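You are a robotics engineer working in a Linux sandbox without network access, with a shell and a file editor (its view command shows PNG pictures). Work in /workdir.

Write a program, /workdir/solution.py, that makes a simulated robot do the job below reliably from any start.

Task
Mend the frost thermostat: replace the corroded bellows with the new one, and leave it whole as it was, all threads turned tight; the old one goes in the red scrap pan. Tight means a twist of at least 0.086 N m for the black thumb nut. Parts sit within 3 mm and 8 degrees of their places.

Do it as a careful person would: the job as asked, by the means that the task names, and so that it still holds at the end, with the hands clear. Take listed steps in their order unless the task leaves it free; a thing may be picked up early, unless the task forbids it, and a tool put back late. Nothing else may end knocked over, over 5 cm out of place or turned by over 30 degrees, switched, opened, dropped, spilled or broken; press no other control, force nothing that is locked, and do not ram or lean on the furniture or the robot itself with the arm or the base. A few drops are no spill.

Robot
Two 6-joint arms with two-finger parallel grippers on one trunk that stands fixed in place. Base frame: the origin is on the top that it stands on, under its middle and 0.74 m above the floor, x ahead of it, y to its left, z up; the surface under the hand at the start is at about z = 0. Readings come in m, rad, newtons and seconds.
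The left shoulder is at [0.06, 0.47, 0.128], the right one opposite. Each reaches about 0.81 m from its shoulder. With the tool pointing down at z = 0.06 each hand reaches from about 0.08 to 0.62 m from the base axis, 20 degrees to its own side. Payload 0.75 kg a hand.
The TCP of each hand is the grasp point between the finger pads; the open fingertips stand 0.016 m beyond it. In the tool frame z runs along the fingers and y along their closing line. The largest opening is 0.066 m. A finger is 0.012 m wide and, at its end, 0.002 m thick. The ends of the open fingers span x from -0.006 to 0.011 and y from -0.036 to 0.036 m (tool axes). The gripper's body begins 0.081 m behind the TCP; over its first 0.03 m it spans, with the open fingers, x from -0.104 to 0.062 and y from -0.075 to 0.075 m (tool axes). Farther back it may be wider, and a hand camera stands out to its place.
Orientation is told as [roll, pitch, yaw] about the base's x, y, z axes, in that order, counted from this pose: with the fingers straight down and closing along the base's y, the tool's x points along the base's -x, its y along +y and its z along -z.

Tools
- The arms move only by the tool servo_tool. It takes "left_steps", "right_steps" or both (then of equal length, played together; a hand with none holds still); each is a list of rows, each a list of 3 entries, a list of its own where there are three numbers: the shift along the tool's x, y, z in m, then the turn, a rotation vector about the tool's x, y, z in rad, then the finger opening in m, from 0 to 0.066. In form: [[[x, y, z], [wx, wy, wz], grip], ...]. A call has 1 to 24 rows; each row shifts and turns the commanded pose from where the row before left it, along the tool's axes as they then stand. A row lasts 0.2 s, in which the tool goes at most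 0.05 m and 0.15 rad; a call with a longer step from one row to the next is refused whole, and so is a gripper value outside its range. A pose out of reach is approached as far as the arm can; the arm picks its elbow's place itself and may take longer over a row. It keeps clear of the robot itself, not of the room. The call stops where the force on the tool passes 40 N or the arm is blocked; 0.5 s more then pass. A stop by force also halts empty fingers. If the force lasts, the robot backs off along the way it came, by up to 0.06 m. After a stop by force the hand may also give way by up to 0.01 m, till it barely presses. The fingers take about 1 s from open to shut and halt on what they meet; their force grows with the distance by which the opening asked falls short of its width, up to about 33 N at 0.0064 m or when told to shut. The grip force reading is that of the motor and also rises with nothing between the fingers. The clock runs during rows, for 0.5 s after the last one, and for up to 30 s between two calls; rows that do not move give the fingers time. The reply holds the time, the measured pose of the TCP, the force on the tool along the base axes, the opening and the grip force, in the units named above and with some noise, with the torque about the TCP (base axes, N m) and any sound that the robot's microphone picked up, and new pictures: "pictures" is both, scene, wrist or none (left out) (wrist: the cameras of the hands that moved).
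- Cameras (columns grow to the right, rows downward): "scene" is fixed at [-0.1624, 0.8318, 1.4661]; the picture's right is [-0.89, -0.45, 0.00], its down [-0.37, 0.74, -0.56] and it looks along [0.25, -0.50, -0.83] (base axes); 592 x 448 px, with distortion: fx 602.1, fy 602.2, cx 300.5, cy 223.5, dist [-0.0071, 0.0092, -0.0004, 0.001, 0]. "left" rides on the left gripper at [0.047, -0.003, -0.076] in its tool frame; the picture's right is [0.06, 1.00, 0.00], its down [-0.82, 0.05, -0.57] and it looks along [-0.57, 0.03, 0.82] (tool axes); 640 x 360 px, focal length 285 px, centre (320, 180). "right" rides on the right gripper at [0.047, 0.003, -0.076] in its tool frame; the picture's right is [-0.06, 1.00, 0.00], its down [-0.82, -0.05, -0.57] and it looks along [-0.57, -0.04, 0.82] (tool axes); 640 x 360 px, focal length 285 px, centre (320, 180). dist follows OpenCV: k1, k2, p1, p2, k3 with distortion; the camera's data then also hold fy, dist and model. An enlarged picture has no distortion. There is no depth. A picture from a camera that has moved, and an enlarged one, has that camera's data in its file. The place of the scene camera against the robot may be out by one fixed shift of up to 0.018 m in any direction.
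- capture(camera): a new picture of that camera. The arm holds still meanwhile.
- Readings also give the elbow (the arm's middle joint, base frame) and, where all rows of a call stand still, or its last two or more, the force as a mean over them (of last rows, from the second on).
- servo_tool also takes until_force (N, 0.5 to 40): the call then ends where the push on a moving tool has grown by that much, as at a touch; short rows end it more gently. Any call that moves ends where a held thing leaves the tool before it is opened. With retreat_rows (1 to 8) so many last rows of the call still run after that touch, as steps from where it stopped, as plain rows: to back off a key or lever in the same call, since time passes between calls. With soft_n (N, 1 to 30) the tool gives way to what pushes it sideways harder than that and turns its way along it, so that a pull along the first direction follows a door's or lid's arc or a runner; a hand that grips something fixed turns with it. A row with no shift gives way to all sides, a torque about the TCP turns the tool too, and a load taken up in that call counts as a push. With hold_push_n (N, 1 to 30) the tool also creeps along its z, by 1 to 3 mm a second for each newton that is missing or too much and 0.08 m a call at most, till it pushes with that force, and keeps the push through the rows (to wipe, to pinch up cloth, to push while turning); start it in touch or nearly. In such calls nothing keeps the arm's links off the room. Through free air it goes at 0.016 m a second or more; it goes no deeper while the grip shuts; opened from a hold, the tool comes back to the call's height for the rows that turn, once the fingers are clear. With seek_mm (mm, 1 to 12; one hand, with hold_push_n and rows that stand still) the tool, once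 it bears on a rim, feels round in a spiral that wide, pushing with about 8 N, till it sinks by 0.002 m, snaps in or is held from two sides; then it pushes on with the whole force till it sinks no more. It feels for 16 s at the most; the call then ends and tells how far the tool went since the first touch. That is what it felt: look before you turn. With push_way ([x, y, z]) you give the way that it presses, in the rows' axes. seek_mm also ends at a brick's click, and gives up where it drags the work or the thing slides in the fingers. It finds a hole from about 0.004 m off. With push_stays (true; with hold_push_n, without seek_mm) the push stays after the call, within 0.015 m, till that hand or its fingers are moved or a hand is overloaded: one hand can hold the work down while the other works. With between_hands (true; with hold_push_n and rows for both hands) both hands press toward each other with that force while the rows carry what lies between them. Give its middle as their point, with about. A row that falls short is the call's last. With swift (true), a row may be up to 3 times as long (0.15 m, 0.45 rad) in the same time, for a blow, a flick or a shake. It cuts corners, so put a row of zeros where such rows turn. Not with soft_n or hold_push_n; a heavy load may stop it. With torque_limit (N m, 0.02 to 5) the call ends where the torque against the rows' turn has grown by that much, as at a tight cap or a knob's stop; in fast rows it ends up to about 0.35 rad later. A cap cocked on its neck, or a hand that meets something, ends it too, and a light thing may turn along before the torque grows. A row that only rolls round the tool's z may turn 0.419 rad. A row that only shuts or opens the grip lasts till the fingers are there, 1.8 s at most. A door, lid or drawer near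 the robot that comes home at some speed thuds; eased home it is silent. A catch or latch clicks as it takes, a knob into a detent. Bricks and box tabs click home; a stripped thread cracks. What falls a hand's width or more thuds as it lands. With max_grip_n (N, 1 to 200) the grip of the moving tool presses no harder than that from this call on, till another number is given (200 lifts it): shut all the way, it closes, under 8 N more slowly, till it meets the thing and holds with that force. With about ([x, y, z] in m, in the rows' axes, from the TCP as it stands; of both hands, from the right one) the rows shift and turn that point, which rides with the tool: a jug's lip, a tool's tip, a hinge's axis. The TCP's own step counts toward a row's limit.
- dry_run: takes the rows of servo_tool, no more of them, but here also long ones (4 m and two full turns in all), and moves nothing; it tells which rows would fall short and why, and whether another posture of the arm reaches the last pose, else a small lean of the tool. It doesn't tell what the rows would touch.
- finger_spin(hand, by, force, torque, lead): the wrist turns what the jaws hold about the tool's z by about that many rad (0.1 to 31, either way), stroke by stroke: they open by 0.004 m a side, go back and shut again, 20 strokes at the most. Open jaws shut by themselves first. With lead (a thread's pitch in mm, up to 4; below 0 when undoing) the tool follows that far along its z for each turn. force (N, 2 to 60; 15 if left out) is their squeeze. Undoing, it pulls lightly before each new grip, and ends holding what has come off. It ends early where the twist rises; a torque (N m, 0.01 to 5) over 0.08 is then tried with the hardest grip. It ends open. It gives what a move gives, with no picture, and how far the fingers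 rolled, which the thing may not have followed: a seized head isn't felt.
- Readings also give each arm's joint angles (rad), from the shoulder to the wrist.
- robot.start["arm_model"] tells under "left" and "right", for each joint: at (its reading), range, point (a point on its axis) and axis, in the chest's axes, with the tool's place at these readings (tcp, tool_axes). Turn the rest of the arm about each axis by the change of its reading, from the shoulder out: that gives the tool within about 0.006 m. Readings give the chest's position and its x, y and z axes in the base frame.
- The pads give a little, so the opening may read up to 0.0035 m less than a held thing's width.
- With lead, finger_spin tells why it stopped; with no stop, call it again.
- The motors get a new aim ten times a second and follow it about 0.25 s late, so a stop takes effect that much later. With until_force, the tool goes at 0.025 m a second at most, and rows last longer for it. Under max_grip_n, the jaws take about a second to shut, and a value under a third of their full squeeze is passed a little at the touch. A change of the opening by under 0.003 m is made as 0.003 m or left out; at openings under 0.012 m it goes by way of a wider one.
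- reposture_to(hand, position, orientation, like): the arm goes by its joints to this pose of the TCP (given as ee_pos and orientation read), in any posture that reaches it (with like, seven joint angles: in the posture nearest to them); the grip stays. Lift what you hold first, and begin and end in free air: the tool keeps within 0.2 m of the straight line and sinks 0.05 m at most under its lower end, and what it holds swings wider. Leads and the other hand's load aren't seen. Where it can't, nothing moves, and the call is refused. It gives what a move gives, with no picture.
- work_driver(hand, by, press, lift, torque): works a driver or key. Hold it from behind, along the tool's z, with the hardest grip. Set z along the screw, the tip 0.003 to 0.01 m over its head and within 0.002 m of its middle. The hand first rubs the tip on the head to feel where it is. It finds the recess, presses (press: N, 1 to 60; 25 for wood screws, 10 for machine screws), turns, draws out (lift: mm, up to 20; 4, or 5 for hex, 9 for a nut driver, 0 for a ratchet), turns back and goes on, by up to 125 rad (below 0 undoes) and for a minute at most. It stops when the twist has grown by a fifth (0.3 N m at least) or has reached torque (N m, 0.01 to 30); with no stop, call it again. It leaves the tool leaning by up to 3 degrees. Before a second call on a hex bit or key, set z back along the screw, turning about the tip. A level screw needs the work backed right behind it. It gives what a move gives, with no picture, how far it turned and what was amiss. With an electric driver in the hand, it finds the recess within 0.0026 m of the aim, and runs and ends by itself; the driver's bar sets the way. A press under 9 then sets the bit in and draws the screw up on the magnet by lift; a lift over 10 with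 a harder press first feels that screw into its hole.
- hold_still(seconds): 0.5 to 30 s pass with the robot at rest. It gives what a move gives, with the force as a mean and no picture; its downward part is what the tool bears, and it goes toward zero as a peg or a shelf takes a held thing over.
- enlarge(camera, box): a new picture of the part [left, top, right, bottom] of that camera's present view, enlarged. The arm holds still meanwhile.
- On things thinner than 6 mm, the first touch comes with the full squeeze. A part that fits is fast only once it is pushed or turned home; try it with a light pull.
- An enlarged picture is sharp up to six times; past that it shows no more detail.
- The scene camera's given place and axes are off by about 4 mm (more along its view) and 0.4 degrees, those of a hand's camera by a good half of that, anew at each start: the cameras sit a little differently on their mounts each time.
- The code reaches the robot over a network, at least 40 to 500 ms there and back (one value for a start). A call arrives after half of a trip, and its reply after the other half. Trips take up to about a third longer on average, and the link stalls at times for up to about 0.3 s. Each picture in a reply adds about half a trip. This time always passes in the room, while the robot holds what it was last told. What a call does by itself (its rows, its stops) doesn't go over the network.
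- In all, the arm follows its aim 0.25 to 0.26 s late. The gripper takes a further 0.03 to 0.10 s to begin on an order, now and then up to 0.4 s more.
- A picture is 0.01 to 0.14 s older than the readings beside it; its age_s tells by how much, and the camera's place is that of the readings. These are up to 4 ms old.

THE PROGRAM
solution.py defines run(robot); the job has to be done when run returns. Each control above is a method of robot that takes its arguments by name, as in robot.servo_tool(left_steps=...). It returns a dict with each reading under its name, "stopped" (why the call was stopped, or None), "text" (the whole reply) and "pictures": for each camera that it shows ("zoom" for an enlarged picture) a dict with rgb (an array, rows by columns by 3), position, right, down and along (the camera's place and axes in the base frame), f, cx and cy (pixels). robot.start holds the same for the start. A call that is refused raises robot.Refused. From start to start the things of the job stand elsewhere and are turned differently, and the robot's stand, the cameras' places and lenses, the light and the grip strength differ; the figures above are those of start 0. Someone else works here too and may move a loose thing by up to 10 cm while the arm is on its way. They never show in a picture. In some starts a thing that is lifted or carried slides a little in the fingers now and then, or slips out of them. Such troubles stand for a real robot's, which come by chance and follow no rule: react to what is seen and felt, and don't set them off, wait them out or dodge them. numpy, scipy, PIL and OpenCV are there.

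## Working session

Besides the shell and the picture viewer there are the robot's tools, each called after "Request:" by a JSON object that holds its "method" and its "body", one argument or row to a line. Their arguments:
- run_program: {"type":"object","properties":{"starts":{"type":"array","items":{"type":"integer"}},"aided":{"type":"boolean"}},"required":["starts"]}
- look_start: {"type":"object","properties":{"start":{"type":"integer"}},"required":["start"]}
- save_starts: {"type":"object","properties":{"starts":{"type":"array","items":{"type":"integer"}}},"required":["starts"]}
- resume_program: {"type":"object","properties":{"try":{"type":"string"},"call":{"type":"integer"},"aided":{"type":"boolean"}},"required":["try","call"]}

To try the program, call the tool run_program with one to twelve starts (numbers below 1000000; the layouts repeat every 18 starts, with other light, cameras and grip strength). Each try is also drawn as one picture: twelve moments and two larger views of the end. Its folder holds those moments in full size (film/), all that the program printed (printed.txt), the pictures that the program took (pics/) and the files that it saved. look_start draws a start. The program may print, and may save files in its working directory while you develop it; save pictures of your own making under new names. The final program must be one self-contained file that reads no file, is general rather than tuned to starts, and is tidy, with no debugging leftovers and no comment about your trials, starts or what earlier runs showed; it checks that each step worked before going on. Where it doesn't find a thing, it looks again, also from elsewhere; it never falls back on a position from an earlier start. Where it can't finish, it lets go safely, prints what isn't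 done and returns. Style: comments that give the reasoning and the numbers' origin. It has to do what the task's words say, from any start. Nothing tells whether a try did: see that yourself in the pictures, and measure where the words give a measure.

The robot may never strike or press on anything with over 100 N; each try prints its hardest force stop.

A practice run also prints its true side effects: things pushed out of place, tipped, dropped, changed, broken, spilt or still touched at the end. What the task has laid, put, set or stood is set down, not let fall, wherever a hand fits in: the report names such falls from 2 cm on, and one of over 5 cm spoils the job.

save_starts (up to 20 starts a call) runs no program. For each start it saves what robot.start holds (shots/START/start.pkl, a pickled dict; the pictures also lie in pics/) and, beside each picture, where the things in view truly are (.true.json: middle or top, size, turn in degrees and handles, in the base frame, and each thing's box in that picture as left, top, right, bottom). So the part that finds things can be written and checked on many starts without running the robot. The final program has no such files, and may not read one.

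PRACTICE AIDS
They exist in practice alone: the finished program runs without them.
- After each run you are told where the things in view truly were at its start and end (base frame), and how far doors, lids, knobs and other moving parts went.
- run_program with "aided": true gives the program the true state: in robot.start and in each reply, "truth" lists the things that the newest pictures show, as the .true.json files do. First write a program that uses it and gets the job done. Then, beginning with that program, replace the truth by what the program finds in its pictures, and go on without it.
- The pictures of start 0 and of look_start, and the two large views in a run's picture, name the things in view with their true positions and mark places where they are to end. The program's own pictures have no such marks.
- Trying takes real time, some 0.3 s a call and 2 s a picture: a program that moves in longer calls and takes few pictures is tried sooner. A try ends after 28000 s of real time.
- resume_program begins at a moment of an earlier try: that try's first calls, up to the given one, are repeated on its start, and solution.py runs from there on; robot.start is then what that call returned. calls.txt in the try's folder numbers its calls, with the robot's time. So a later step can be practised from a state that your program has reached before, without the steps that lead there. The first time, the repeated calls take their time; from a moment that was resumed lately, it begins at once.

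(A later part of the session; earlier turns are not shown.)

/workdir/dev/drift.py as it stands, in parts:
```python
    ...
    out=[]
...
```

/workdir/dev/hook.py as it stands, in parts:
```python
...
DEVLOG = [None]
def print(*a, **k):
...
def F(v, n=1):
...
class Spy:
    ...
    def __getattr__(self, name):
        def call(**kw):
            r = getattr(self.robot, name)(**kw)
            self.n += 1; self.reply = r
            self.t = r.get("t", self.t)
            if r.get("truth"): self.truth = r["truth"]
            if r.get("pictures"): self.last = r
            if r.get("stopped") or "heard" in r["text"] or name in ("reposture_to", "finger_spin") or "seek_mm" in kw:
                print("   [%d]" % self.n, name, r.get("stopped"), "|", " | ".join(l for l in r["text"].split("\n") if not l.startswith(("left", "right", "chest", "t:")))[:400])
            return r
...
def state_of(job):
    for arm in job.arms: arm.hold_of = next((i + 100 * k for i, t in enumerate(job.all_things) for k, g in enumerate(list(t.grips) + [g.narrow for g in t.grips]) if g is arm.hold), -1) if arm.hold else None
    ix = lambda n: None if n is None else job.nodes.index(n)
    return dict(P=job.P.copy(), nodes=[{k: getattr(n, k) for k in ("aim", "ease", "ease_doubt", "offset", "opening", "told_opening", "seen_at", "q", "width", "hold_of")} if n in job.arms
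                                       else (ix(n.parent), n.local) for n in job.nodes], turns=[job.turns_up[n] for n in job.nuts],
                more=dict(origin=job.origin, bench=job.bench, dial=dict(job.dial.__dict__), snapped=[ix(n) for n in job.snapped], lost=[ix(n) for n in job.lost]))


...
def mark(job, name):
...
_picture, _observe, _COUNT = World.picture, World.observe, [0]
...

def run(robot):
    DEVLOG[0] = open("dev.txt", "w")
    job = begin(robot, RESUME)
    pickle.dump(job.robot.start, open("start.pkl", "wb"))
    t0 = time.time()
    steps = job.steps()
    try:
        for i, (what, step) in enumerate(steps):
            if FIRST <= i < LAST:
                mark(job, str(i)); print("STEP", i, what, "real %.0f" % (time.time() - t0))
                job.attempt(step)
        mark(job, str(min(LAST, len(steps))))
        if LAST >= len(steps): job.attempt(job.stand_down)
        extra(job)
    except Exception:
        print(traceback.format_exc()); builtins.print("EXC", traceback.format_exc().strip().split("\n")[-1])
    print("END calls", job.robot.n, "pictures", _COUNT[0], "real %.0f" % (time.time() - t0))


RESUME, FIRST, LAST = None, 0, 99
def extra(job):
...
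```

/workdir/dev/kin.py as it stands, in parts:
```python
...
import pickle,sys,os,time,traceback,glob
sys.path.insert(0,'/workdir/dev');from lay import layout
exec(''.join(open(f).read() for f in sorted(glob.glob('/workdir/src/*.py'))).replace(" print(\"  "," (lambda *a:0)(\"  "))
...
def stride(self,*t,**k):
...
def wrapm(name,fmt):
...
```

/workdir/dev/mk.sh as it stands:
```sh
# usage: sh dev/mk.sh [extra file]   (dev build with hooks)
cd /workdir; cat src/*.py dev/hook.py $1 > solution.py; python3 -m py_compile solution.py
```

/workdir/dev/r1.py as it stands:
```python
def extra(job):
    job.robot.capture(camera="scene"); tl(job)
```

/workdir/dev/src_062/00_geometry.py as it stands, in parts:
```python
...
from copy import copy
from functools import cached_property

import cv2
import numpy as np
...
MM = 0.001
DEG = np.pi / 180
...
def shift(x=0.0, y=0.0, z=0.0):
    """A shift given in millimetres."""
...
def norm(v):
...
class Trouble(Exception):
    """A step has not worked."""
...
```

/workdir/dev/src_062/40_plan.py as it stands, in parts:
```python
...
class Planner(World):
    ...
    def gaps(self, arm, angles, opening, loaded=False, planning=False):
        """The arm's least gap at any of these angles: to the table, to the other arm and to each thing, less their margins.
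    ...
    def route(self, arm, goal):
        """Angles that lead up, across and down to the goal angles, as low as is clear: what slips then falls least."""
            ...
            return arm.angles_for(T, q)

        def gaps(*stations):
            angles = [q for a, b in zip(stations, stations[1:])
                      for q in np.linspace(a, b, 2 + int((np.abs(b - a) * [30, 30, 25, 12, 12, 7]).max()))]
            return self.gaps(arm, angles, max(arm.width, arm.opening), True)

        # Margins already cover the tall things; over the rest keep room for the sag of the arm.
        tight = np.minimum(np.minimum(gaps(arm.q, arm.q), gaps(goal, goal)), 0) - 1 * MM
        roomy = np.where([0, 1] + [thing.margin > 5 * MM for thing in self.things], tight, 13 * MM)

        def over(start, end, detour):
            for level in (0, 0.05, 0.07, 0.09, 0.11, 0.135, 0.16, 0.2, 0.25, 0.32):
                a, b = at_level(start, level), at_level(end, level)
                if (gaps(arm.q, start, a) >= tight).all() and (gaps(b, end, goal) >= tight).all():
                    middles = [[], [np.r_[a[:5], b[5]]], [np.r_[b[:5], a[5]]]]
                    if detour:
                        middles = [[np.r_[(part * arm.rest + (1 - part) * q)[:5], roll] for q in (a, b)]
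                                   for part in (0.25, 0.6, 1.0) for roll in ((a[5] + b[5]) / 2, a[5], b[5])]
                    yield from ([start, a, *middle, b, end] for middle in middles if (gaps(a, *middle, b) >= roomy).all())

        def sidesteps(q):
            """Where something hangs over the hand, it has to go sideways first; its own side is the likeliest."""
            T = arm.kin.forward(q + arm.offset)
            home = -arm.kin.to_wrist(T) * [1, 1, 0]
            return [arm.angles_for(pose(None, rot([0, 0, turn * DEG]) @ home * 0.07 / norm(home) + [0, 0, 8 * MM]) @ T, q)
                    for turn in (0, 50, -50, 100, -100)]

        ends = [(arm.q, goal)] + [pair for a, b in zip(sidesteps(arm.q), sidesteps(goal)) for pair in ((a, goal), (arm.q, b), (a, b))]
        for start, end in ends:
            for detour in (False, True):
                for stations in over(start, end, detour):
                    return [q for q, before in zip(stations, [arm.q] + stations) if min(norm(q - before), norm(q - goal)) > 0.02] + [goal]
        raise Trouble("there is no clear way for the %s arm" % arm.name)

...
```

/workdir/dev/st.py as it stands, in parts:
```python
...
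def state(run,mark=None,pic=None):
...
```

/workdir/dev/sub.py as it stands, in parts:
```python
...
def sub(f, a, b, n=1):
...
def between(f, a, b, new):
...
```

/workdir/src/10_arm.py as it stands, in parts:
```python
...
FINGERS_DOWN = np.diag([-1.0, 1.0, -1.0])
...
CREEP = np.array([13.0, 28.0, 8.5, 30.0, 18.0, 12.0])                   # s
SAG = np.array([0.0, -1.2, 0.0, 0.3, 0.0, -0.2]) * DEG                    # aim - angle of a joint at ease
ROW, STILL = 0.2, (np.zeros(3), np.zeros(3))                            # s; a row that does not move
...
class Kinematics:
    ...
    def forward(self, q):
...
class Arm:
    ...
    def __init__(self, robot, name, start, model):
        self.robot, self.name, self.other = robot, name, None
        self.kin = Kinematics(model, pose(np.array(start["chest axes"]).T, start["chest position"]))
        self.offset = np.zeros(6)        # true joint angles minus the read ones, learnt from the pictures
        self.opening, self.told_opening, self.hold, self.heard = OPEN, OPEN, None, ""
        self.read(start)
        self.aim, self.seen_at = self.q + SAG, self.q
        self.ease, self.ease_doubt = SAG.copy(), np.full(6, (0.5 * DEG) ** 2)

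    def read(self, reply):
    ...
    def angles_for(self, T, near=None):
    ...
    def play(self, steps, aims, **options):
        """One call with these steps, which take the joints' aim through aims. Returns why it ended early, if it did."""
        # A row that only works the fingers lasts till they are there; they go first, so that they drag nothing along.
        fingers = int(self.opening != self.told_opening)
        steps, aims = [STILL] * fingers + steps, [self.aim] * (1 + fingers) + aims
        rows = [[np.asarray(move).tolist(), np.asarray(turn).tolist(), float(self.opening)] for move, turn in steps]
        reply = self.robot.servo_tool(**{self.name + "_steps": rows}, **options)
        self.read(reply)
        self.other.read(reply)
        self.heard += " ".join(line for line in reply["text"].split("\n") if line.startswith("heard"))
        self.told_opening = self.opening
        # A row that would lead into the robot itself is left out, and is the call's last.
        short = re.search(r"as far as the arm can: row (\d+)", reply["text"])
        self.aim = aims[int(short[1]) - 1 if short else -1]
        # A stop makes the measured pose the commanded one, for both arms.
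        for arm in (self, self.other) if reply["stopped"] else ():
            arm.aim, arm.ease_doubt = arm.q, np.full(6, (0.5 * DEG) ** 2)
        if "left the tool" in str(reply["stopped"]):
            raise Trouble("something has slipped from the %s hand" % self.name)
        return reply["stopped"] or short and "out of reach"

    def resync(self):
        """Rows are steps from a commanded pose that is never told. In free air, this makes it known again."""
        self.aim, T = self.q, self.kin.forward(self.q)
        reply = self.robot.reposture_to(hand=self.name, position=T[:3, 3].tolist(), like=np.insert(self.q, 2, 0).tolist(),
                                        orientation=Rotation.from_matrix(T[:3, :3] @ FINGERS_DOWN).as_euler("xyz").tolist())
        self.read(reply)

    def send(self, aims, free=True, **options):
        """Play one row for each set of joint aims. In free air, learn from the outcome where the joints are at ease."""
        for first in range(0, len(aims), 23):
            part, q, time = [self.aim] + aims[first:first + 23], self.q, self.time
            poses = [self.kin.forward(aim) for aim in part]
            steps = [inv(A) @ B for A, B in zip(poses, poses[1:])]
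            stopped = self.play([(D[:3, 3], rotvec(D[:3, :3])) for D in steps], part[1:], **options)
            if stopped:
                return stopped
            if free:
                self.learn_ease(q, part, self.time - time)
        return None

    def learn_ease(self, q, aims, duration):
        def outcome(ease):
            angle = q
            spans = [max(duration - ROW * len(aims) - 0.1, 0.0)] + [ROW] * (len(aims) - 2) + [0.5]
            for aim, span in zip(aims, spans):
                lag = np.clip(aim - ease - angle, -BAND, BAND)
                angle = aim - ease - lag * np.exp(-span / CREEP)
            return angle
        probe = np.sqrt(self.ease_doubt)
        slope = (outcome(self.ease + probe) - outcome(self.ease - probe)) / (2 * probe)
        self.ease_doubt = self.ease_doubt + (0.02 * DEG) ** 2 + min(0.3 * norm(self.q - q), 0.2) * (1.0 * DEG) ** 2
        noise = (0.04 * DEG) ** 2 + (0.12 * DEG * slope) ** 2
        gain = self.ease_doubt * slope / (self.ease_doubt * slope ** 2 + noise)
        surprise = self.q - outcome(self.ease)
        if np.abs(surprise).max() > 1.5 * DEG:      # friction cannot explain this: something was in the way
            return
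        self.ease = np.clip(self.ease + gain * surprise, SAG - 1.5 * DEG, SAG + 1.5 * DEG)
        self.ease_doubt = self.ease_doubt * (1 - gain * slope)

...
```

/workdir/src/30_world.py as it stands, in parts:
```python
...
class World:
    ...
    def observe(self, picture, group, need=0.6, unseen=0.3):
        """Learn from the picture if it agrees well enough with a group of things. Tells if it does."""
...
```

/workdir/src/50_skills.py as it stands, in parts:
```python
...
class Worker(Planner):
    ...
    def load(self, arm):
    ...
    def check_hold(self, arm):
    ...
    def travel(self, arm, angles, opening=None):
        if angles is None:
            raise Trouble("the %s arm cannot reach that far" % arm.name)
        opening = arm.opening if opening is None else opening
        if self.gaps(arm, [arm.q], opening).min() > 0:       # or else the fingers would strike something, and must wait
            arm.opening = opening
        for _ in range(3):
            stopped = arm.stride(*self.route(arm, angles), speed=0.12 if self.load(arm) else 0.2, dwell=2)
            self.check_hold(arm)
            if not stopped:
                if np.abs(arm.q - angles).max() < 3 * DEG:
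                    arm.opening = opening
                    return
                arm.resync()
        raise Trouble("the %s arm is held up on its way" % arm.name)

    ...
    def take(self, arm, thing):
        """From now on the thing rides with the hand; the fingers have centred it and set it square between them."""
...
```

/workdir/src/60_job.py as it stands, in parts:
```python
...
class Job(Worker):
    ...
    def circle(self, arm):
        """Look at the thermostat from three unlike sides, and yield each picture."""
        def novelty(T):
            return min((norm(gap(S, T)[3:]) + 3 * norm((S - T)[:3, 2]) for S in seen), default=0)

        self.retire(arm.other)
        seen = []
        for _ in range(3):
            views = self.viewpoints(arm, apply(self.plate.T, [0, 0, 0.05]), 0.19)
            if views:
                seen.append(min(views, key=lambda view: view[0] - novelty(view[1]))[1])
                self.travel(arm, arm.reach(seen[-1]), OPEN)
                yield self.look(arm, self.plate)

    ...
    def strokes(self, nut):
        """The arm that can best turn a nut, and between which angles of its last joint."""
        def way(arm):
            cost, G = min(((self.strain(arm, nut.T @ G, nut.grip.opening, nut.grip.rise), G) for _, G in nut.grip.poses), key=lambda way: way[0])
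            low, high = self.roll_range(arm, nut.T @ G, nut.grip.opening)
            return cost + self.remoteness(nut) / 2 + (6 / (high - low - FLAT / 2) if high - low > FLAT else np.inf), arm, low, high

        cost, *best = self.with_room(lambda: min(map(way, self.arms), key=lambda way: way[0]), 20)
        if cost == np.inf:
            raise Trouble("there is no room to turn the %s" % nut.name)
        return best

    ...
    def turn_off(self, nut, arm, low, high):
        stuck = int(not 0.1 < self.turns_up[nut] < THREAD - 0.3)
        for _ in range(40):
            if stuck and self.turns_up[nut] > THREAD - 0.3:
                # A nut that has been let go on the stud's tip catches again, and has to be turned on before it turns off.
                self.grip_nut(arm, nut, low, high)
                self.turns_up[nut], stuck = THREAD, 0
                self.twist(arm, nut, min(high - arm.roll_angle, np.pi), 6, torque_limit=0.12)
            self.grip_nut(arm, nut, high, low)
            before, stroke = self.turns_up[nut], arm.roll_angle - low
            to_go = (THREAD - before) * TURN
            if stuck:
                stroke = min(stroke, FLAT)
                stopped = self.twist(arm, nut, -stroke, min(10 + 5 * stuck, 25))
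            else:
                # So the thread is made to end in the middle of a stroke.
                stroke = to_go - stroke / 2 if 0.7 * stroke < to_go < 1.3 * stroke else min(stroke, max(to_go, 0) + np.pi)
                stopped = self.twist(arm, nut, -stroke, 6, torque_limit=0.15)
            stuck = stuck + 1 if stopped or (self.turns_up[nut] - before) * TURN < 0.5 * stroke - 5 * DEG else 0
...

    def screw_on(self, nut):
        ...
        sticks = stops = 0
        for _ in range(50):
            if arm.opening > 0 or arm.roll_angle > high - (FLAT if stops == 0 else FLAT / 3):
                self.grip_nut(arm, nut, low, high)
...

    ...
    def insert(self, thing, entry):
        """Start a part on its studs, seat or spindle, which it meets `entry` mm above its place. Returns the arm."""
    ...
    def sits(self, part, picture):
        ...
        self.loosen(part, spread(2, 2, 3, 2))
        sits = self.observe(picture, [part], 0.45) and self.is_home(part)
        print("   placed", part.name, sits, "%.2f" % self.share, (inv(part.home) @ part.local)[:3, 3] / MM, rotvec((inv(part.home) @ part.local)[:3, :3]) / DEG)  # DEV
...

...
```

```bash
cd /workdir && cp -r src dev/src_063 && cat dev/kin.py dev/kall.sh dev/sub.py && python3 - <<'E'
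import sys; sys.path.insert(0,'/workdir/dev'); from sub import *
sub('00' if False else '10','SAG = np.array([0.0, -1.2, 0.0, 0.3, 0.0, -0.2]) * DEG                    # aim - angle of a joint at ease','SAG = np.array([0.0, -0.6, 0.0, 0.15, 0.0, 0.0]) * DEG                  # aim - angle of a joint at ease')
sub('10','''        self.aim, self.seen_at = self.q + SAG, self.q
        self.ease, self.ease_doubt = SAG.copy(), np.full(6, (0.5 * DEG) ** 2)
''','''        self.ease, self.seen_at = SAG, self.q
        self.aim_here()

    def aim_here(self):
        """The commanded pose is now the measured one. Any more ease than posture explains had made up for a wrong aim."""
        self.aim, self.ease_doubt = self.q, np.full(6, (0.5 * DEG) ** 2)
        self.ease = np.clip(self.ease, SAG - 0.6 * DEG, SAG + 0.6 * DEG)
''')
sub('10','''            arm.aim, arm.ease_doubt = arm.q, np.full(6, (0.5 * DEG) ** 2)
''','''            arm.aim_here()
''')
sub('10','''        self.aim, T = self.q, self.kin.forward(self.q)
''','''        self.aim_here()
        T = self.kin.forward(self.q)
''')
sub('10','''        surprise = self.q - outcome(self.ease)
        if np.abs(surprise).max() > 1.5 * DEG:      # friction cannot explain this: something was in the way
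            return
''','''        surprise = np.clip(self.q - outcome(self.ease), -1.5 * DEG, 1.5 * DEG)      # more means that something was in the way
''')
sub('50','''        for _ in range(3):
            stopped = arm.stride(*self.route(arm, angles), speed=0.12 if self.load(arm) else 0.2, dwell=2)
            self.check_hold(arm)
            if not stopped:
                if np.abs(arm.q - angles).max() < 3 * DEG:
''','''        for again in range(3):
            stopped = arm.stride(*self.route(arm, angles), speed=0.12 if self.load(arm) else 0.2, dwell=2)
            self.check_hold(arm)
            if not stopped:
                if np.abs(arm.q - angles).max() < 3 * DEG and (again or np.abs(arm.ease - SAG).max() < 1.45 * DEG):
''')
E
grep -B6 -A6 reposture runs/063_start208/dev.txt runs/063_start218/dev.txt | cut -c1-200
```

```text
# kinematic dry run of the whole plan on the true layouts: python3 dev/kin.py 0 1 2 ...
import pickle,sys,os,time,traceback,glob
sys.path.insert(0,'/workdir/dev');from lay import layout
exec(''.join(open(f).read() for f in sorted(glob.glob('/workdir/src/*.py'))).replace(" print(\"  "," (lambda *a:0)(\"  "))
np.set_printoptions(precision=2,suppress=True,linewidth=200)
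class R:
    Refused=Exception
def play(self,steps,end,**k):
    end=end[-1]
    self.aim=end;self.q=end-SAG;self.calls=getattr(self,'calls',0)+1;self.time+=.5+.2*len(steps)
    if self.opening>0:self.width=self.opening
Arm.play=play;Arm.learn_ease=lambda *a:None
def stride(self,*t,**k):
    self.calls=getattr(self,'calls',0)+1;self.q=t[-1];self.aim=self.q+SAG
    assert (np.abs(self.q-self.kin.limits.mean(1))<np.ptp(self.kin.limits,axis=1)/2).all(),self.q
    if self.opening>0:self.width=self.opening
Arm.stride=stride;Arm.push=lambda *a,**k:None
def shut_on(self,arm,thing,grip): arm.opening=0;arm.width=grip.width;arm.hold=grip
Job.shut_on=shut_on;Job.search=lambda *a,**k:True;Job.observe=lambda *a,**k:True;Job.fit=lambda *a,**k:Fit(0,0,0,0,1.0)
PIC={}
def look(self,arm,*a,**k):
    if arm.name not in PIC: PIC[arm.name]=Picture(self.robot.start["pictures"][arm.name])
    return PIC[arm.name]
Job.look=look;Job.share=1
Job.pull_off=lambda self,arm,thing:self.take(arm,thing)
def comes_away(self,arm,nut):
    self.take(arm,nut);self.rise(arm,12);return True
Job.comes_away=comes_away
_twist=Job.twist
def twist(self,arm,nut,angle,press,**k):
    _twist(self,arm,nut,angle,press,**k);return angle>0 and self.turns_up[nut]<0
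Job.twist=twist
def push(self,force,*a,**k):
    if force[2]<-10:self.heard+='heard: snap'
Arm.push=push
LOG=[]
def wrapm(name,fmt):
    f=getattr(Job,name)
    def g(self,*a,**k):
        r=f(self,*a,**k);LOG.append(fmt(self,r,*a));return r
    setattr(Job,name,g)
tilt=lambda T:np.arccos(np.clip(-T[2,2],-1,1))/DEG
wrapm('two_holds',lambda s,r,lo,up,g,p,sp:'%s%s(%.0f) x%.0f t%.0f/%.0f'%(up.name[0],r[1].name[0].upper(),r[0],r[2][0,3]/MM,tilt(r[2]),tilt(r[3])) if r[1] else 'inf')
wrapm('slide',lambda s,r,g:'SLIDE %s'%r)
wrapm('strokes',lambda s,r,*a:'n%s%.0f'%(r[0].name[0].upper(),(r[2]-r[1])/DEG))
wrapm('parking',lambda s,r,arm,th,near:'P%s%s%.0f'%(th.name[0],arm.name[0].upper(),norm(r[:2,3]-near)/MM))
wrapm('fetch',lambda s,r,th,g:'F%s%s t%.0f'%(th.name[0],r[0].name[0].upper(),tilt(r[0].T)))
exec(open('/workdir/dev/kin_extra.py').read())
for s in map(int,sys.argv[1:]):
    r=R();r.start=pickle.load(open(f'/workdir/shots/{s}/start.pkl','rb'));d=layout(s)
    if s%18!=10: d.update(layout(s%18+18))
    else: d['spares tray']=dict(centre=[-.006,.287],yaw=-57)
    job=Job(r);LOG.clear();t0=time.time()
    if 'new bellows' not in d: d['new bellows']=d.get('spares tray',dict(centre=[.2,-.25],yaw=0))
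    if 'spares tray' not in d: d['spares tray']=d['new bellows']
    if 'scrap pan' not in d: d['scrap pan']=dict(centre=d['red scrap pan']['top'],yaw=d['red scrap pan']['yaw'])
    for th,n in ((job.plate,'vented cover'),(job.tray,'spares tray'),(job.pan,'scrap pan'),(job.leaflet,'leaflet'),(job.new,'new bellows')):
        if n in d: job.put(th,None,flat(*d[n]['centre'][:2],d[n]['yaw']*DEG)@shift(y=-30 if n=='leaflet' else 0,z=4 if th is job.new else 0),STANDING)
    for a in job.arms: a.stride(a.rest)
    try:
        for what,step in job.steps()[1:]: step()
    except Exception as e:
        LOG.append('!! %s: %s'%(what,e if isinstance(e,Trouble) else ' / '.join(l.strip() for l in traceback.format_exc().split('\n')[-4:])))
    print(s,'%.0fs'%(time.time()-t0),' | '.join(LOG),flush=True)
cd /workdir; export OMP_NUM_THREADS=1; (python3 dev/kin.py 0 1 2 3 4 5 6 7 8 > /tmp/k0.txt 2>&1 &  python3 dev/kin.py 9 10 11 12 13 14 15 16 17 > /tmp/k1.txt 2>&1; wait); cat /tmp/k0.txt /tmp/k1.txt | sed "s/ | /|/g" | cut -c1-${W:-420}
import glob
def sub(f, a, b, n=1):
    path=glob.glob('/workdir/src/%s*.py'%f)[0]
    s=open(path).read(); assert s.count(a)>=1, (path,a)
    assert n==0 or s.count(a)==1, ('many',path,a)
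    open(path,'w').write(s.replace(a,b))
def between(f, a, b, new):
    path=glob.glob('/workdir/src/%s*.py'%f)[0]
    s=open(path).read(); assert s.count(a)==1,(s.count(a),a); i=s.index(a); j=s.index(b,i+1) if b else len(s)
    open(path,'w').write(s[:i]+new+s[j:])
runs/063_start208/dev.txt-   press 16 1.6 0.2,-1.2,15.7 
runs/063_start208/dev.txt-   [665] servo_tool None | heard: snap
runs/063_start208/dev.txt-   press 21 0.70 1.8,9.8,24.7 heard: snap
runs/063_start208/dev.txt-  p151 c668 r thermo 0.98 n=128 d=-0.0,0.1,1.1 0.1 e -4,-1,-0 0
runs/063_start208/dev.txt-MARK 15 call 668 t 1309.4
runs/063_start208/dev.txt-STEP 15 put the knob back real 2115
runs/063_start208/dev.txt:   [670] reposture_to None | 
runs/063_start208/dev.txt-  p152 c673 l thermo 0.78 n=105 d=1.9,-0.4,0.4 0.3 e -4,-2,-0 0
runs/063_start208/dev.txt-  p152 c673 l knob 0.97 n=191 d=0.6,-1.3,-0.1 0.0 e -5,-1,0 1
runs/063_start208/dev.txt-   dial -1 0.68 -0.15 2038
runs/063_start208/dev.txt-   hover 3.2,4.6,4.8 0.1,1.2,0.2 1.3,0.3,-0.6,-1.0,-0.7,0.4
runs/063_start208/dev.txt-  p153 c675 l thermo 0.77 n=102 d=0.2,0.1,-0.0 0.0 e -4,-2,-0 0
runs/063_start208/dev.txt-  p153 c675 l knob 0.96 n=192 d=-0.1,-0.1,0.0 0.0 e -5,-1,0 0
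--
runs/063_start218/dev.txt-STEP 16 leave the thermostat where it stood real 2718
runs/063_start218/dev.txt-  p168 c752 l thermo 0.96 n=287 d=0.1,-0.1,-0.2 0.1 e 2,-4,-0 -1
runs/063_start218/dev.txt-   hover 0.01,-0.44,-0.99 0.01,0.05,0.20 -0.16,-0.21,-0.15,0.16,-0.07,-0.59
runs/063_start218/dev.txt-   shut cover 0.0550
runs/063_start218/dev.txt-  p169 c759 l thermo 0.95 n=297 d=0.9,0.1,-0.3 0.2 e 1,-4,-0 -1
runs/063_start218/dev.txt-MARK 17 call 759 t 1782.7
runs/063_start218/dev.txt:   [761] reposture_to None | 
runs/063_start218/dev.txt-   truth [('plate', [369, 55, 25], -54.0, 0), ('nut', [396, 18, 46], -47.0, 0), ('cover', [369, 55, 34], -54.0, 0), ('knob', [374, 49, 67], -55.0, 0), ('bellows', [290, -217,
runs/063_start218/dev.txt-END calls 763 pictures 169 real 2769
```

```bash
cd /workdir && python3 - <<'E'
import sys; sys.path.insert(0,'/workdir/dev')
from st import *
for run,k,a,b in (('063_start208',0,108,154),('063_start218',1,112,170)):
    L=load(run); last=None
    for e in L:
        s=e['state']['nodes'][k]
        if a<=e['number']<=b and (last is None or np.abs(s['q']-last[0]).max()>0.08*DEG or np.abs(s['aim']-last[1]).max()>0.01*DEG):
            print(e['number'],e['call'],e['camera'][0],'q',F(s['q']/DEG),'aim-q',F((s['aim']-s['q'])/DEG),'ease',F(s['ease']/DEG)); last=s['q'],s['aim']
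E
grep "stopped in" runs/063_start208/dev.txt | cut -c1-260; sed -n '669,673p' runs/063_start208/calls.txt
```

```text
108 480 l q 81.4,14.3,103.9,-0.1,60.2,-160.2 aim-q 0.1,0.2,0.5,0.3,0.3,-1.0 ease 0.1,-1.5,0.1,0.3,0.2,-0.5
109 484 l q 81.4,14.3,103.9,-0.2,60.3,154.5 aim-q 0.0,-1.2,0.2,0.4,-0.1,-0.3 ease 0.1,-1.5,0.2,0.3,0.2,-0.5
110 488 l q 81.4,14.6,103.7,-0.2,60.5,-160.7 aim-q 0.1,0.0,0.7,0.4,0.2,-0.5 ease 0.1,-1.5,0.2,0.3,0.2,-0.5
111 492 l q 81.3,14.6,103.6,0.1,60.6,153.7 aim-q 0.1,-1.3,0.3,0.2,-0.1,-0.0 ease 0.1,-1.5,0.2,0.3,0.2,-0.4
112 498 l q 81.4,14.9,103.5,0.1,61.2,-160.3 aim-q -0.0,-0.1,0.7,0.5,0.1,-0.9 ease 0.0,-1.5,0.2,0.5,0.2,-0.5
113 502 l q 81.5,14.0,105.0,-0.1,59.1,154.7 aim-q 0.0,-2.5,0.4,0.4,-0.0,-0.1 ease 0.1,-1.6,0.1,0.4,0.3,-0.5
114 506 l q 81.4,14.1,104.8,0.2,59.4,116.1 aim-q 0.1,0.8,0.7,0.2,0.4,-0.6 ease 0.1,-1.6,0.1,0.4,0.3,-0.5
115 509 l q 81.4,14.1,104.9,0.3,59.5,77.7 aim-q 0.1,0.7,0.9,0.3,0.4,-1.1 ease 0.1,-1.6,0.1,0.4,0.3,-0.5
116 512 l q 81.3,14.1,105.0,0.4,59.8,39.6 aim-q 0.2,0.6,1.0,0.2,0.2,-1.4 ease 0.1,-1.6,0.1,0.4,0.3,-0.5
117 515 l q 81.4,14.1,105.0,0.5,60.1,37.5 aim-q 0.0,0.0,0.0,0.0,0.0,0.0 ease 0.1,-1.6,0.1,0.4,0.3,-0.5
118 518 l q 81.3,13.9,105.3,0.6,60.0,36.1 aim-q 0.0,0.0,0.0,0.0,0.0,0.0 ease 0.1,-1.6,0.1,0.4,0.3,-0.5
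119 521 l q 81.4,10.2,102.7,1.0,65.7,36.3 aim-q 0.0,-1.3,-0.4,0.1,0.1,-0.4 ease -0.0,-0.3,0.1,0.0,-0.2,-0.5
120 524 r q 31.2,-36.9,103.3,11.2,101.9,-40.5 aim-q 1.0,-0.1,-0.1,-0.7,-0.2,0.1 ease 1.3,0.3,-0.6,-1.0,-0.7,0.4
121 526 r q 31.2,-37.0,103.4,11.1,101.8,-40.5 aim-q 0.9,0.0,-0.2,-0.7,-0.2,0.1 ease 1.3,0.3,-0.6,-1.0,-0.7,0.4
122 533 r q 31.2,-37.1,103.4,11.3,101.9,-40.4 aim-q 1.0,0.1,-0.2,-0.8,-0.2,0.0 ease 1.3,0.3,-0.6,-1.0,-0.7,0.4
123 536 r q 31.1,-37.2,103.4,11.3,101.9,-40.5 aim-q 1.0,0.2,-0.2,-0.8,-0.3,0.1 ease 1.3,0.3,-0.6,-1.0,-0.7,0.4
125 542 r q 31.1,-37.3,103.4,11.3,101.9,-40.5 aim-q 1.0,0.3,-0.2,-0.9,-0.3,0.1 ease 1.3,0.3,-0.6,-1.0,-0.7,0.4
127 549 r q 31.1,-37.4,103.4,11.3,101.9,-40.5 aim-q 1.1,0.4,-0.2,-0.9,-0.3,0.1 ease 1.3,0.3,-0.6,-1.0,-0.7,0.4
129 560 r q 31.1,-37.5,103.4,11.4,101.9,-40.5 aim-q 1.1,0.5,-0.2,-1.0,-0.2,0.1 ease 1.3,0.3,-0.6,-1.0,-0.7,0.4
133 581 r q 31.0,-37.5,103.5,11.4,101.9,-40.5 aim-q 1.2,0.6,-0.3,-1.0,-0.2,0.1 ease 1.3,0.3,-0.6,-1.0,-0.7,0.4
138 613 r q 30.9,-37.6,103.5,11.4,101.9,-40.6 aim-q 1.2,0.6,-0.3,-1.0,-0.2,0.3 ease 1.3,0.3,-0.6,-1.0,-0.7,0.4
142 631 r q 30.9,-37.6,103.5,11.4,101.9,-40.6 aim-q 0.0,0.0,0.0,0.0,0.0,0.0 ease 1.3,0.3,-0.6,-1.0,-0.7,0.4
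152 673 l q 95.9,11.2,111.9,-1.4,55.1,37.7 aim-q 0.2,0.1,0.3,0.3,-0.3,0.1 ease 1.3,0.3,-0.6,-1.0,-0.7,0.4
153 675 l q 95.9,11.2,111.9,-1.4,55.6,36.6 aim-q -0.0,-1.9,0.5,0.5,-0.3,-0.4 ease 0.3,-0.8,-0.0,0.3,-0.8,-0.1
154 677 l q 94.9,10.0,112.5,0.1,55.4,34.6 aim-q -0.0,-1.8,0.5,0.3,-0.5,0.1 ease 0.2,-0.8,-0.0,0.2,-0.6,0.2
112 505 l q 32.5,-37.6,102.8,10.3,101.2,-39.3 aim-q -0.2,-0.4,-0.0,0.2,0.3,-0.4 ease -0.1,-0.3,0.1,0.2,0.1,-0.2
121 549 l q 32.5,-37.6,102.8,10.3,101.2,-39.3 aim-q 0.0,0.0,0.0,0.0,0.0,0.0 ease -0.1,-0.3,0.1,0.2,0.1,-0.2
152 686 l q 32.5,-37.6,102.8,10.3,101.2,-39.4 aim-q 0.0,0.0,0.0,0.0,0.0,0.0 ease -0.1,-0.3,0.1,0.2,0.1,-0.2
   [514] servo_tool stopped in row 3 (left hand): the torque grew by the amount asked; the commanded pose is now the measured one | stopped in row 3 (left hand): the torque grew by the amount asked; the commanded pose is now the measured one
   [517] servo_tool stopped in row 3 (left hand): the torque grew by the amount asked; the commanded pose is now the measured one | stopped in row 3 (left hand): the torque grew by the amount asked; the commanded pose is now the measured one
   [630] servo_tool stopped in row 23 (right hand): the torque grew by the amount asked; the commanded pose is now the measured one | stopped in row 23 (right hand): the torque grew by the amount asked; the commanded pose is now the measured one
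   [633] servo_tool stopped in row 5 (right hand): the torque grew by the amount asked; the commanded pose is now the measured one | stopped in row 5 (right hand): the torque grew by the amount asked; the commanded pose is now the measured one
669 1315.1 s servo_tool
670 1316.0 s reposture_to
671 1317.2 s servo_tool
672 1321.6 s servo_tool
673 1321.7 s capture
```

```bash
cd /workdir && python3 - <<'E'
import sys; sys.path.insert(0,'/workdir/dev'); from sub import *
sub('10','''        self.ease, self.seen_at = SAG, self.q
''','''        self.ease, self.seen_at, self.astray = SAG, self.q, True
''')
sub('10','''        # A stop makes the measured pose the commanded one, for both arms.
        for arm in (self, self.other) if reply["stopped"] else ():
            arm.aim_here()
''','''        self.astray |= bool(short)
        # A stop makes the measured pose the commanded one, for both arms; they may have moved on before it is read.
        for arm in (self, self.other) if reply["stopped"] else ():
            arm.aim_here()
            arm.astray = True
''')
between('10','    def resync(self):','    def send(','''    def resync(self):
        """Rows are steps from a commanded pose that is never told. In free air, this makes it known again."""
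        self.astray, T = False, self.kin.forward(self.q)
        with suppress(self.robot.Refused):
            reply = self.robot.reposture_to(hand=self.name, position=T[:3, 3].tolist(), like=np.insert(self.q, 2, 0).tolist(),
                                            orientation=Rotation.from_matrix(T[:3, :3] @ FINGERS_DOWN).as_euler("xyz").tolist())
            self.aim_here()
            self.read(reply)

''')
between('50','        for again in range(3):\n            stopped = arm.stride','        raise Trouble("the %s arm is held up','''        for again in range(3):
            if arm.astray:
                arm.resync()
            arm.stride(*self.route(arm, angles), speed=0.12 if self.load(arm) else 0.2, dwell=2)
            self.check_hold(arm)
            # Friction and weight do not explain this much lag or ease.
            arm.astray |= np.abs(arm.q - angles).max() > 3 * DEG or not again and np.abs(arm.ease - SAG).max() > 1.45 * DEG
            if not arm.astray:
                arm.opening = opening
                return
''')
E
sed -i 's/^Arm.play=play;/Arm.resync=lambda self:setattr(self,"astray",False);Arm.play=play;/' dev/kin.py
sed -i 's/ or name in ("reposture_to", "finger_spin") or/ or "as far as" in r["text"] or name in ("reposture_to", "finger_spin") or/' dev/hook.py
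cat dev/kin_extra.py; python3 - <<'E'
s=open('/workdir/dev/kin.py').read()
s=s.replace("exec(open('/workdir/dev/kin_extra.py').read())","wrapm('with_room',lambda s,r,p,l:'c%.1f'%r[0])\nexec(open('/workdir/dev/kin_extra.py').read())")
open('/workdir/dev/kin.py','w').write(s)
E
W=330 sh dev/kall.sh
```

```text
if os.environ.get('DBG'):
    def route(self,arm,goal):
        try: return _route(self,arm,goal)
        except Trouble:
            names=['table','other']+[t.name for t in self.things]
            print(arm.T[:3,3],arm.T[:3,2],arm.other.T[:3,3],arm.other.T[:3,2],arm.kin.forward(goal)[:3,3],arm.q,goal)
            for tag,q in (('here',arm.q),('goal',goal)):
                for mm in (0,10,20,40,70,100):
                    print(tag,mm,{n:round(x*1000) for n,x in zip(names,self.gaps(arm,[arm.angles_for(raised(arm.kin.forward(q),mm),q)],arm.width,True)) if x<.013})
            raise
    _route=Job.route;Job.route=route
0 31s kR(8) x38 t30/24|c7.6|PkL87|bL(8) x-14 t30/45|c8.4|PcL150|c1.8|nL321|PtL75|c1.8|nR321|PtR75|PbR150|FcR t0|FnL t0|FbR t0|FtL t0|c1.5|nL321|FtR t0|c1.5|nR321|FcR t0|FkL t0
1 23s kL(7) x-26 t30/24|c6.8|PkR91|bL(7) x-14 t30/45|c6.9|PcL95|c1.8|nR321|PtR67|c1.8|nR321|PtR67|PbR114|FcR t0|FnR t12|FbR t0|FtR t0|c1.5|nR321|FtR t0|c1.5|nR321|FcR t0|FkR t0
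2 52s kR(11) x36 t45/46|inf|inf|kR(12) x48 t45/24|kR(7) x38 t30/24|kR(7) x38 t30/24|kR(7) x38 t30/24|kR(11) x36 t45/46|inf|kR(11) x36 t45/46|SLIDE True|kR(7) x38 t30/24|c7.5|PkL87|bR(9) x38 t30/45|c8.7|PcR87|c1.8|nL321|PtL75|c2.0|nL321|PtL67|PbL136|FcR t24|FnL t0|FbL t0|FtL t0|c1.5|nL321|FtL t0|c1.8|nL321|FcL t0|FkL t0|SLIDE Tru
3 26s kR(7) x38 t30/24|c7.0|PkL90|bR(8) x38 t30/45|c7.7|PcR91|c1.8|nL321|PtL75|c1.9|nR321|PtR54|PbR101|FcR t0|FnL t0|FbR t0|FtL t0|c1.5|nL321|FtR t0|c1.6|nR321|FcL t15|FkR t12
4 27s kR(7) x38 t30/24|c7.1|PkL91|bR(7) x26 t30/45|c7.0|PcR181|c1.8|nL321|PtL67|c1.8|nL321|PtL67|PbL142|FcL t12|FnL t0|FbL t0|FtL t0|c1.5|nL321|FtL t0|c1.5|nL321|FcL t0|FkL t0
5 29s kL(7) x-26 t30/24|c6.6|PkR90|bL(7) x-14 t30/45|c6.8|PcL91|c1.9|nL321|PtL81|c1.8|nR321|PtR60|PbR127|FcR t0|FnL t0|FbR t0|FtL t0|c1.7|nL321|FtR t0|c1.5|nR321|FcR t15|FkR t12
6 31s kL(7) x38 t30/24|c6.6|PkR87|bR(7) x-14 t30/45|c7.1|PcR129|c1.8|nR321|PtR75|c1.8|nL321|PtL54|PbL106|FcL t0|FnR t12|FbL t0|FtR t0|c1.5|nR321|FtL t0|c1.5|nL321|FcL t0|FkR t0
7 24s kR(7) x38 t30/24|c6.5|PkL87|bL(7) x-14 t30/45|c6.7|PcL180|c1.8|nR321|PtR91|c1.8|nR321|PtR54|PbR120|FcR t0|FnR t0|FbR t0|FtR t0|c1.5|nR321|FtR t0|c1.5|nR321|FcR t30|FkR t12
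8 56s kL(6) x-26 t30/24|kL(6) x-26 t30/24|kL(6) x-26 t30/24|kL(6) x-26 t30/24|kL(6) x-26 t30/24|kL(6) x-26 t30/24|kL(6) x-26 t30/24|kL(6) x-26 t30/24|kL(6) x-26 t30/24|kL(6) x-26 t30/24|SLIDE True|kL(6) x-26 t30/24|c6.0|PkR87|bL(7) x-14 t30/45|c6.9|PcL91|c1.9|nL321|PtL75|c2.1|nR321|PtR60|PbL138|FcR t12|FnL t0|FbL t12|FtL t0|c1.6
9 29s kL(8) x38 t30/24|c7.9|PkR87|bL(9) x26 t30/45|c9.2|PcL121|c1.8|nR321|PtR75|c1.8|nL321|PtL76|PbL142|FcL t0|FnR t12|FbR t0|FtR t0|c1.5|nR321|FtR t0|c1.5|nR321|FcL t0|FkR t0
10 65s inf|kR(8) x38 t30/24|kR(9) x38 t30/24|inf|inf|inf|kR(8) x38 t30/24|inf|SLIDE True|kR(8) x38 t30/24|c8.3|PkL124|bR(10) x38 t30/45|c9.6|PcR124|c1.8|nL321|PtL106|c1.8|nR321|PtR117|PbR195|FcR t0|FnL t12|FbR t0|FtL t0|c1.5|nL321|FtR t0|c1.5|nR321|FcR t0|FkL t0|SLIDE True
11 24s kL(7) x-26 t30/24|c6.6|PkR85|bL(7) x-14 t30/45|c7.3|PcL87|c1.8|nR321|PtR67|c1.8|nR321|PtR54|PbR138|FcR t0|FnL t12|FbR t0|FtR t0|c1.5|nR321|FtR t0|c1.5|nR321|FcR t0|FkR t0
12 32s kL(6) x-26 t30/24|c6.5|PkR108|bL(7) x-14 t30/45|c7.1|PcL129|c1.8|nL321|PtL76|c1.8|nR321|PtR67|PbL151|FcR t0|FnL t12|FbL t0|FtL t0|c1.5|nL321|FtR t0|c1.5|nR321|FcL t15|FkR t0
13 26s kR(7) x38 t30/24|c7.4|PkL90|bR(8) x38 t30/45|c8.0|PcR135|c1.8|nR321|PtR67|c1.8|nR321|PtR64|PbR117|FcR t12|FnL t12|FbR t0|FtR t0|c1.5|nR321|FtR t0|c1.5|nR321|FcR t0|FkR t0
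14 25s kL(6) x-26 t30/24|c6.1|PkR87|bL(7) x-14 t30/45|c7.0|PcL87|c1.8|nL321|PtL75|c1.8|nL321|PtL54|PbL120|FcR t12|FnL t12|FbL t12|FtL t0|c1.5|nL321|FtL t0|c1.5|nL321|FcL t0|FkL t0
15 32s kL(6) x-26 t30/24|c5.9|PkR87|bL(7) x-26 t30/30|c6.7|PcL96|c1.8|nR321|PtR75|c1.8|nR321|PtR54|PbR128|FcR t0|FnL t0|FbR t0|FtR t0|c1.5|nR321|FtR t0|c1.5|nR321|FcR t0|FkR t0
16 24s kL(7) x-26 t30/24|c7.1|PkR91|bL(7) x-14 t30/45|c6.9|PcL120|c1.8|nR321|PtR75|c1.8|nR321|PtR60|PbR96|FcR t0|FnL t24|FbR t0|FtR t0|c1.5|nR321|FtR t0|c1.5|nR321|FcR t15|FkR t0
17 38s kR(6) x-26 t30/24|c5.9|PkL114|bR(7) x-26 t30/30|c7.1|PcR109|c1.8|nR321|PtR75|c2.6|nL217|PtL81|PbR142|FcL t0|FnR t12|FbL t0|FtR t0|c1.5|nR321|FtR t0|c2.3|nR208|FcR t0|FkL t0
```

```bash
cd /workdir && python3 - <<'E'
import sys; sys.path.insert(0,'/workdir/dev'); from sub import *
sub('60','key=lambda way: way[0]), 20)','key=lambda way: way[0]), 6)')
sub('60','''        for _ in range(40):
            if stuck and''','''        for _ in range(60):
            if stuck and''')
sub('60','''        for _ in range(50):
            if arm.opening > 0 or''','''        for _ in range(70):
            if arm.opening > 0 or''')
sub('60','self.observe(picture, [part], 0.45)','self.observe(picture, [part], 0.4)')
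E
sed -n '90,102p' runs/063_start215/calls.txt; cat > /tmp/t.py <<'E'
import sys; sys.path.insert(0,'/workdir/dev')
from st import *
job,p=state('063_start215',pic=27); j2,_=state('063_start215',pic=28)
L,Rr=job.arms
print(L.T[:3,3],j2.arms[0].T[:3,3],Rr.T[:3,3],Rr.T[:3,2],L.T[:3,2],job.plate.T[:3,3])
job.take(L,job.cover); L.q=j2.arms[0].q
names=['table','other']+[t.name for t in job.things]
for d in [(0,0,0),(0,-4,0),(0,4,0),(4,0,0),(-4,0,0),(0,0,-5),(0,0,5)]:
    q0=Rr.q.copy(); Rr.q=Rr.angles_for(shift(*d)@Rr.T)
    print(d,{n:round(x*1000) for n,x in zip(names,job.gaps(Rr,[Rr.q],Rr.width,True)) if x<.02})
    try: print(len(job.route(Rr,Rr.rest)))
    except Trouble as t: print(t)
    Rr.q=q0
E
OMP_NUM_THREADS=1 python3 /tmp/t.py
```

```text
90 230.0 s servo_tool
91 231.7 s servo_tool
92 233.8 s servo_tool
93 236.7 s servo_tool
94 238.9 s servo_tool
95 241.4 s servo_tool
96 243.1 s servo_tool
97 246.7 s servo_tool
98 262.3 s hold_still
99 279.0 s hold_still
100 290.0 s servo_tool
101 290.2 s capture
102 294.2 s servo_tool
0.16,-0.03,0.05 0.16,-0.03,0.06 0.12,-0.02,0.10 0.37,-0.33,-0.87 -0.49,0.10,-0.87 0.13,-0.02,0.00
(0, 0, 0) {'other': 8, 'post': 16}
there is no clear way for the right arm
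(0, -4, 0) {'other': 6, 'post': 13}
there is no clear way for the right arm
(0, 4, 0) {'other': 10, 'post': 20}
3
(4, 0, 0) {'other': 5, 'bridge': 20, 'post': 18}
there is no clear way for the right arm
(-4, 0, 0) {'other': 11, 'post': 15}
2
(0, 0, -5) {'other': 10, 'bridge': 16, 'cover': 16, 'post': 16}
there is no clear way for the right arm
(0, 0, 5) {'other': 7, 'post': 17}
there is no clear way for the right arm
```

```bash
cd /workdir && python3 - <<'E'
import sys; sys.path.insert(0,'/workdir/dev'); from sub import *
sub('40','''        tight = np.minimum(np.minimum(gaps(arm.q, arm.q), gaps(goal, goal)), 0) - 1 * MM
        roomy = np.where([0, 1] + [thing.margin > 5 * MM for thing in self.things], tight, 13 * MM)

        def over(start, end, detour):
''','''        least = np.minimum(np.minimum(gaps(arm.q, arm.q), gaps(goal, goal)), 0) - 1 * MM
        tall = np.array([False, True] + [thing.margin > 5 * MM for thing in self.things])

        def over(start, end, detour, give):
            tight = least - give * tall
            roomy = np.where(tall, tight, 13 * MM)
''')
sub('40','''        for start, end in ends:
            for detour in (False, True):
                for stations in over(start, end, detour):
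                    return [q for q, before in zip(stations, [arm.q] + stations) if min(norm(q - before), norm(q - goal)) > 0.02] + [goal]
''','''        # A hand that is hemmed in may use up half of the margins.
        for give, (start, end), detour in product((0, 5 * MM), ends, (False, True)):
            for stations in over(start, end, detour, give):
                return [q for q, before in zip(stations, [arm.q] + stations) if min(norm(q - before), norm(q - goal)) > 0.02] + [goal]
''')
sub('00','from functools import cached_property\n','from functools import cached_property\nfrom itertools import product\n')
E
time OMP_NUM_THREADS=1 python3 /tmp/t.py
```

```text
0.16,-0.03,0.05 0.16,-0.03,0.06 0.12,-0.02,0.10 0.37,-0.33,-0.87 -0.49,0.10,-0.87 0.13,-0.02,0.00
(0, 0, 0) {'other': 8, 'post': 16}
2
(0, -4, 0) {'other': 6, 'post': 13}
2
(0, 4, 0) {'other': 10, 'post': 20}
3
(4, 0, 0) {'other': 5, 'bridge': 20, 'post': 18}
2
(-4, 0, 0) {'other': 11, 'post': 15}
2
(0, 0, -5) {'other': 10, 'bridge': 16, 'cover': 16, 'post': 16}
2
(0, 0, 5) {'other': 7, 'post': 17}
2
real	1m18.754s
user	1m17.675s
sys	0m0.155s
```

```bash
cd /workdir && python3 - <<'E'
s=open('dev/hook.py').read()
s=s.replace('''def run(robot):
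    DEVLOG[0] = open("dev.txt", "w")
''','''_run = run


def whole(robot):
    """The real run(), with marks."""
    t0, jobs, attempt, steps = time.time(), [], Job.attempt, Job.steps
    pickle.dump(robot.start, open("start.pkl", "wb"))

    def steps_(self):
        out = []
        for i, (what, step) in enumerate(steps(self)):
            f = lambda step=step: step()
            f.tag = i, what
            out.append((what, f))
        return out

    def attempt_(self, step):
        jobs[:] = [self]
        i, what = getattr(step, "tag", (17, "stand down"))
        mark(self, str(i)); print("STEP", i, what, "real %.0f" % (time.time() - t0))
        return attempt(self, step)
    Job.steps, Job.attempt = steps_, attempt_
    try:
        _run(Spy(robot))
        extra(jobs[0])
    except Exception:
        print(traceback.format_exc()); builtins.print("EXC", traceback.format_exc().strip().split("\\n")[-1])
    print("END calls", jobs[0].robot.n, "pictures", _COUNT[0], "real %.0f" % (time.time() - t0))
    text = open("dev.txt").read()
    builtins.print("troubles", text.count("TROUBLE"), [l for l in text.split("\\n") if l.startswith(("The ", "Stopped"))])


def run(robot):
    DEVLOG[0] = open("dev.txt", "w")
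    if (RESUME, FIRST, LAST) == (None, 0, 99):
        return whole(robot)
''')
s=s.replace('''"seen_at", "q", "width", "hold_of")''','''"seen_at", "q", "width", "hold_of", "astray")''')
open('dev/hook.py','w').write(s)
E
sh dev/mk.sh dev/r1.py
```

```text
(no output)
```

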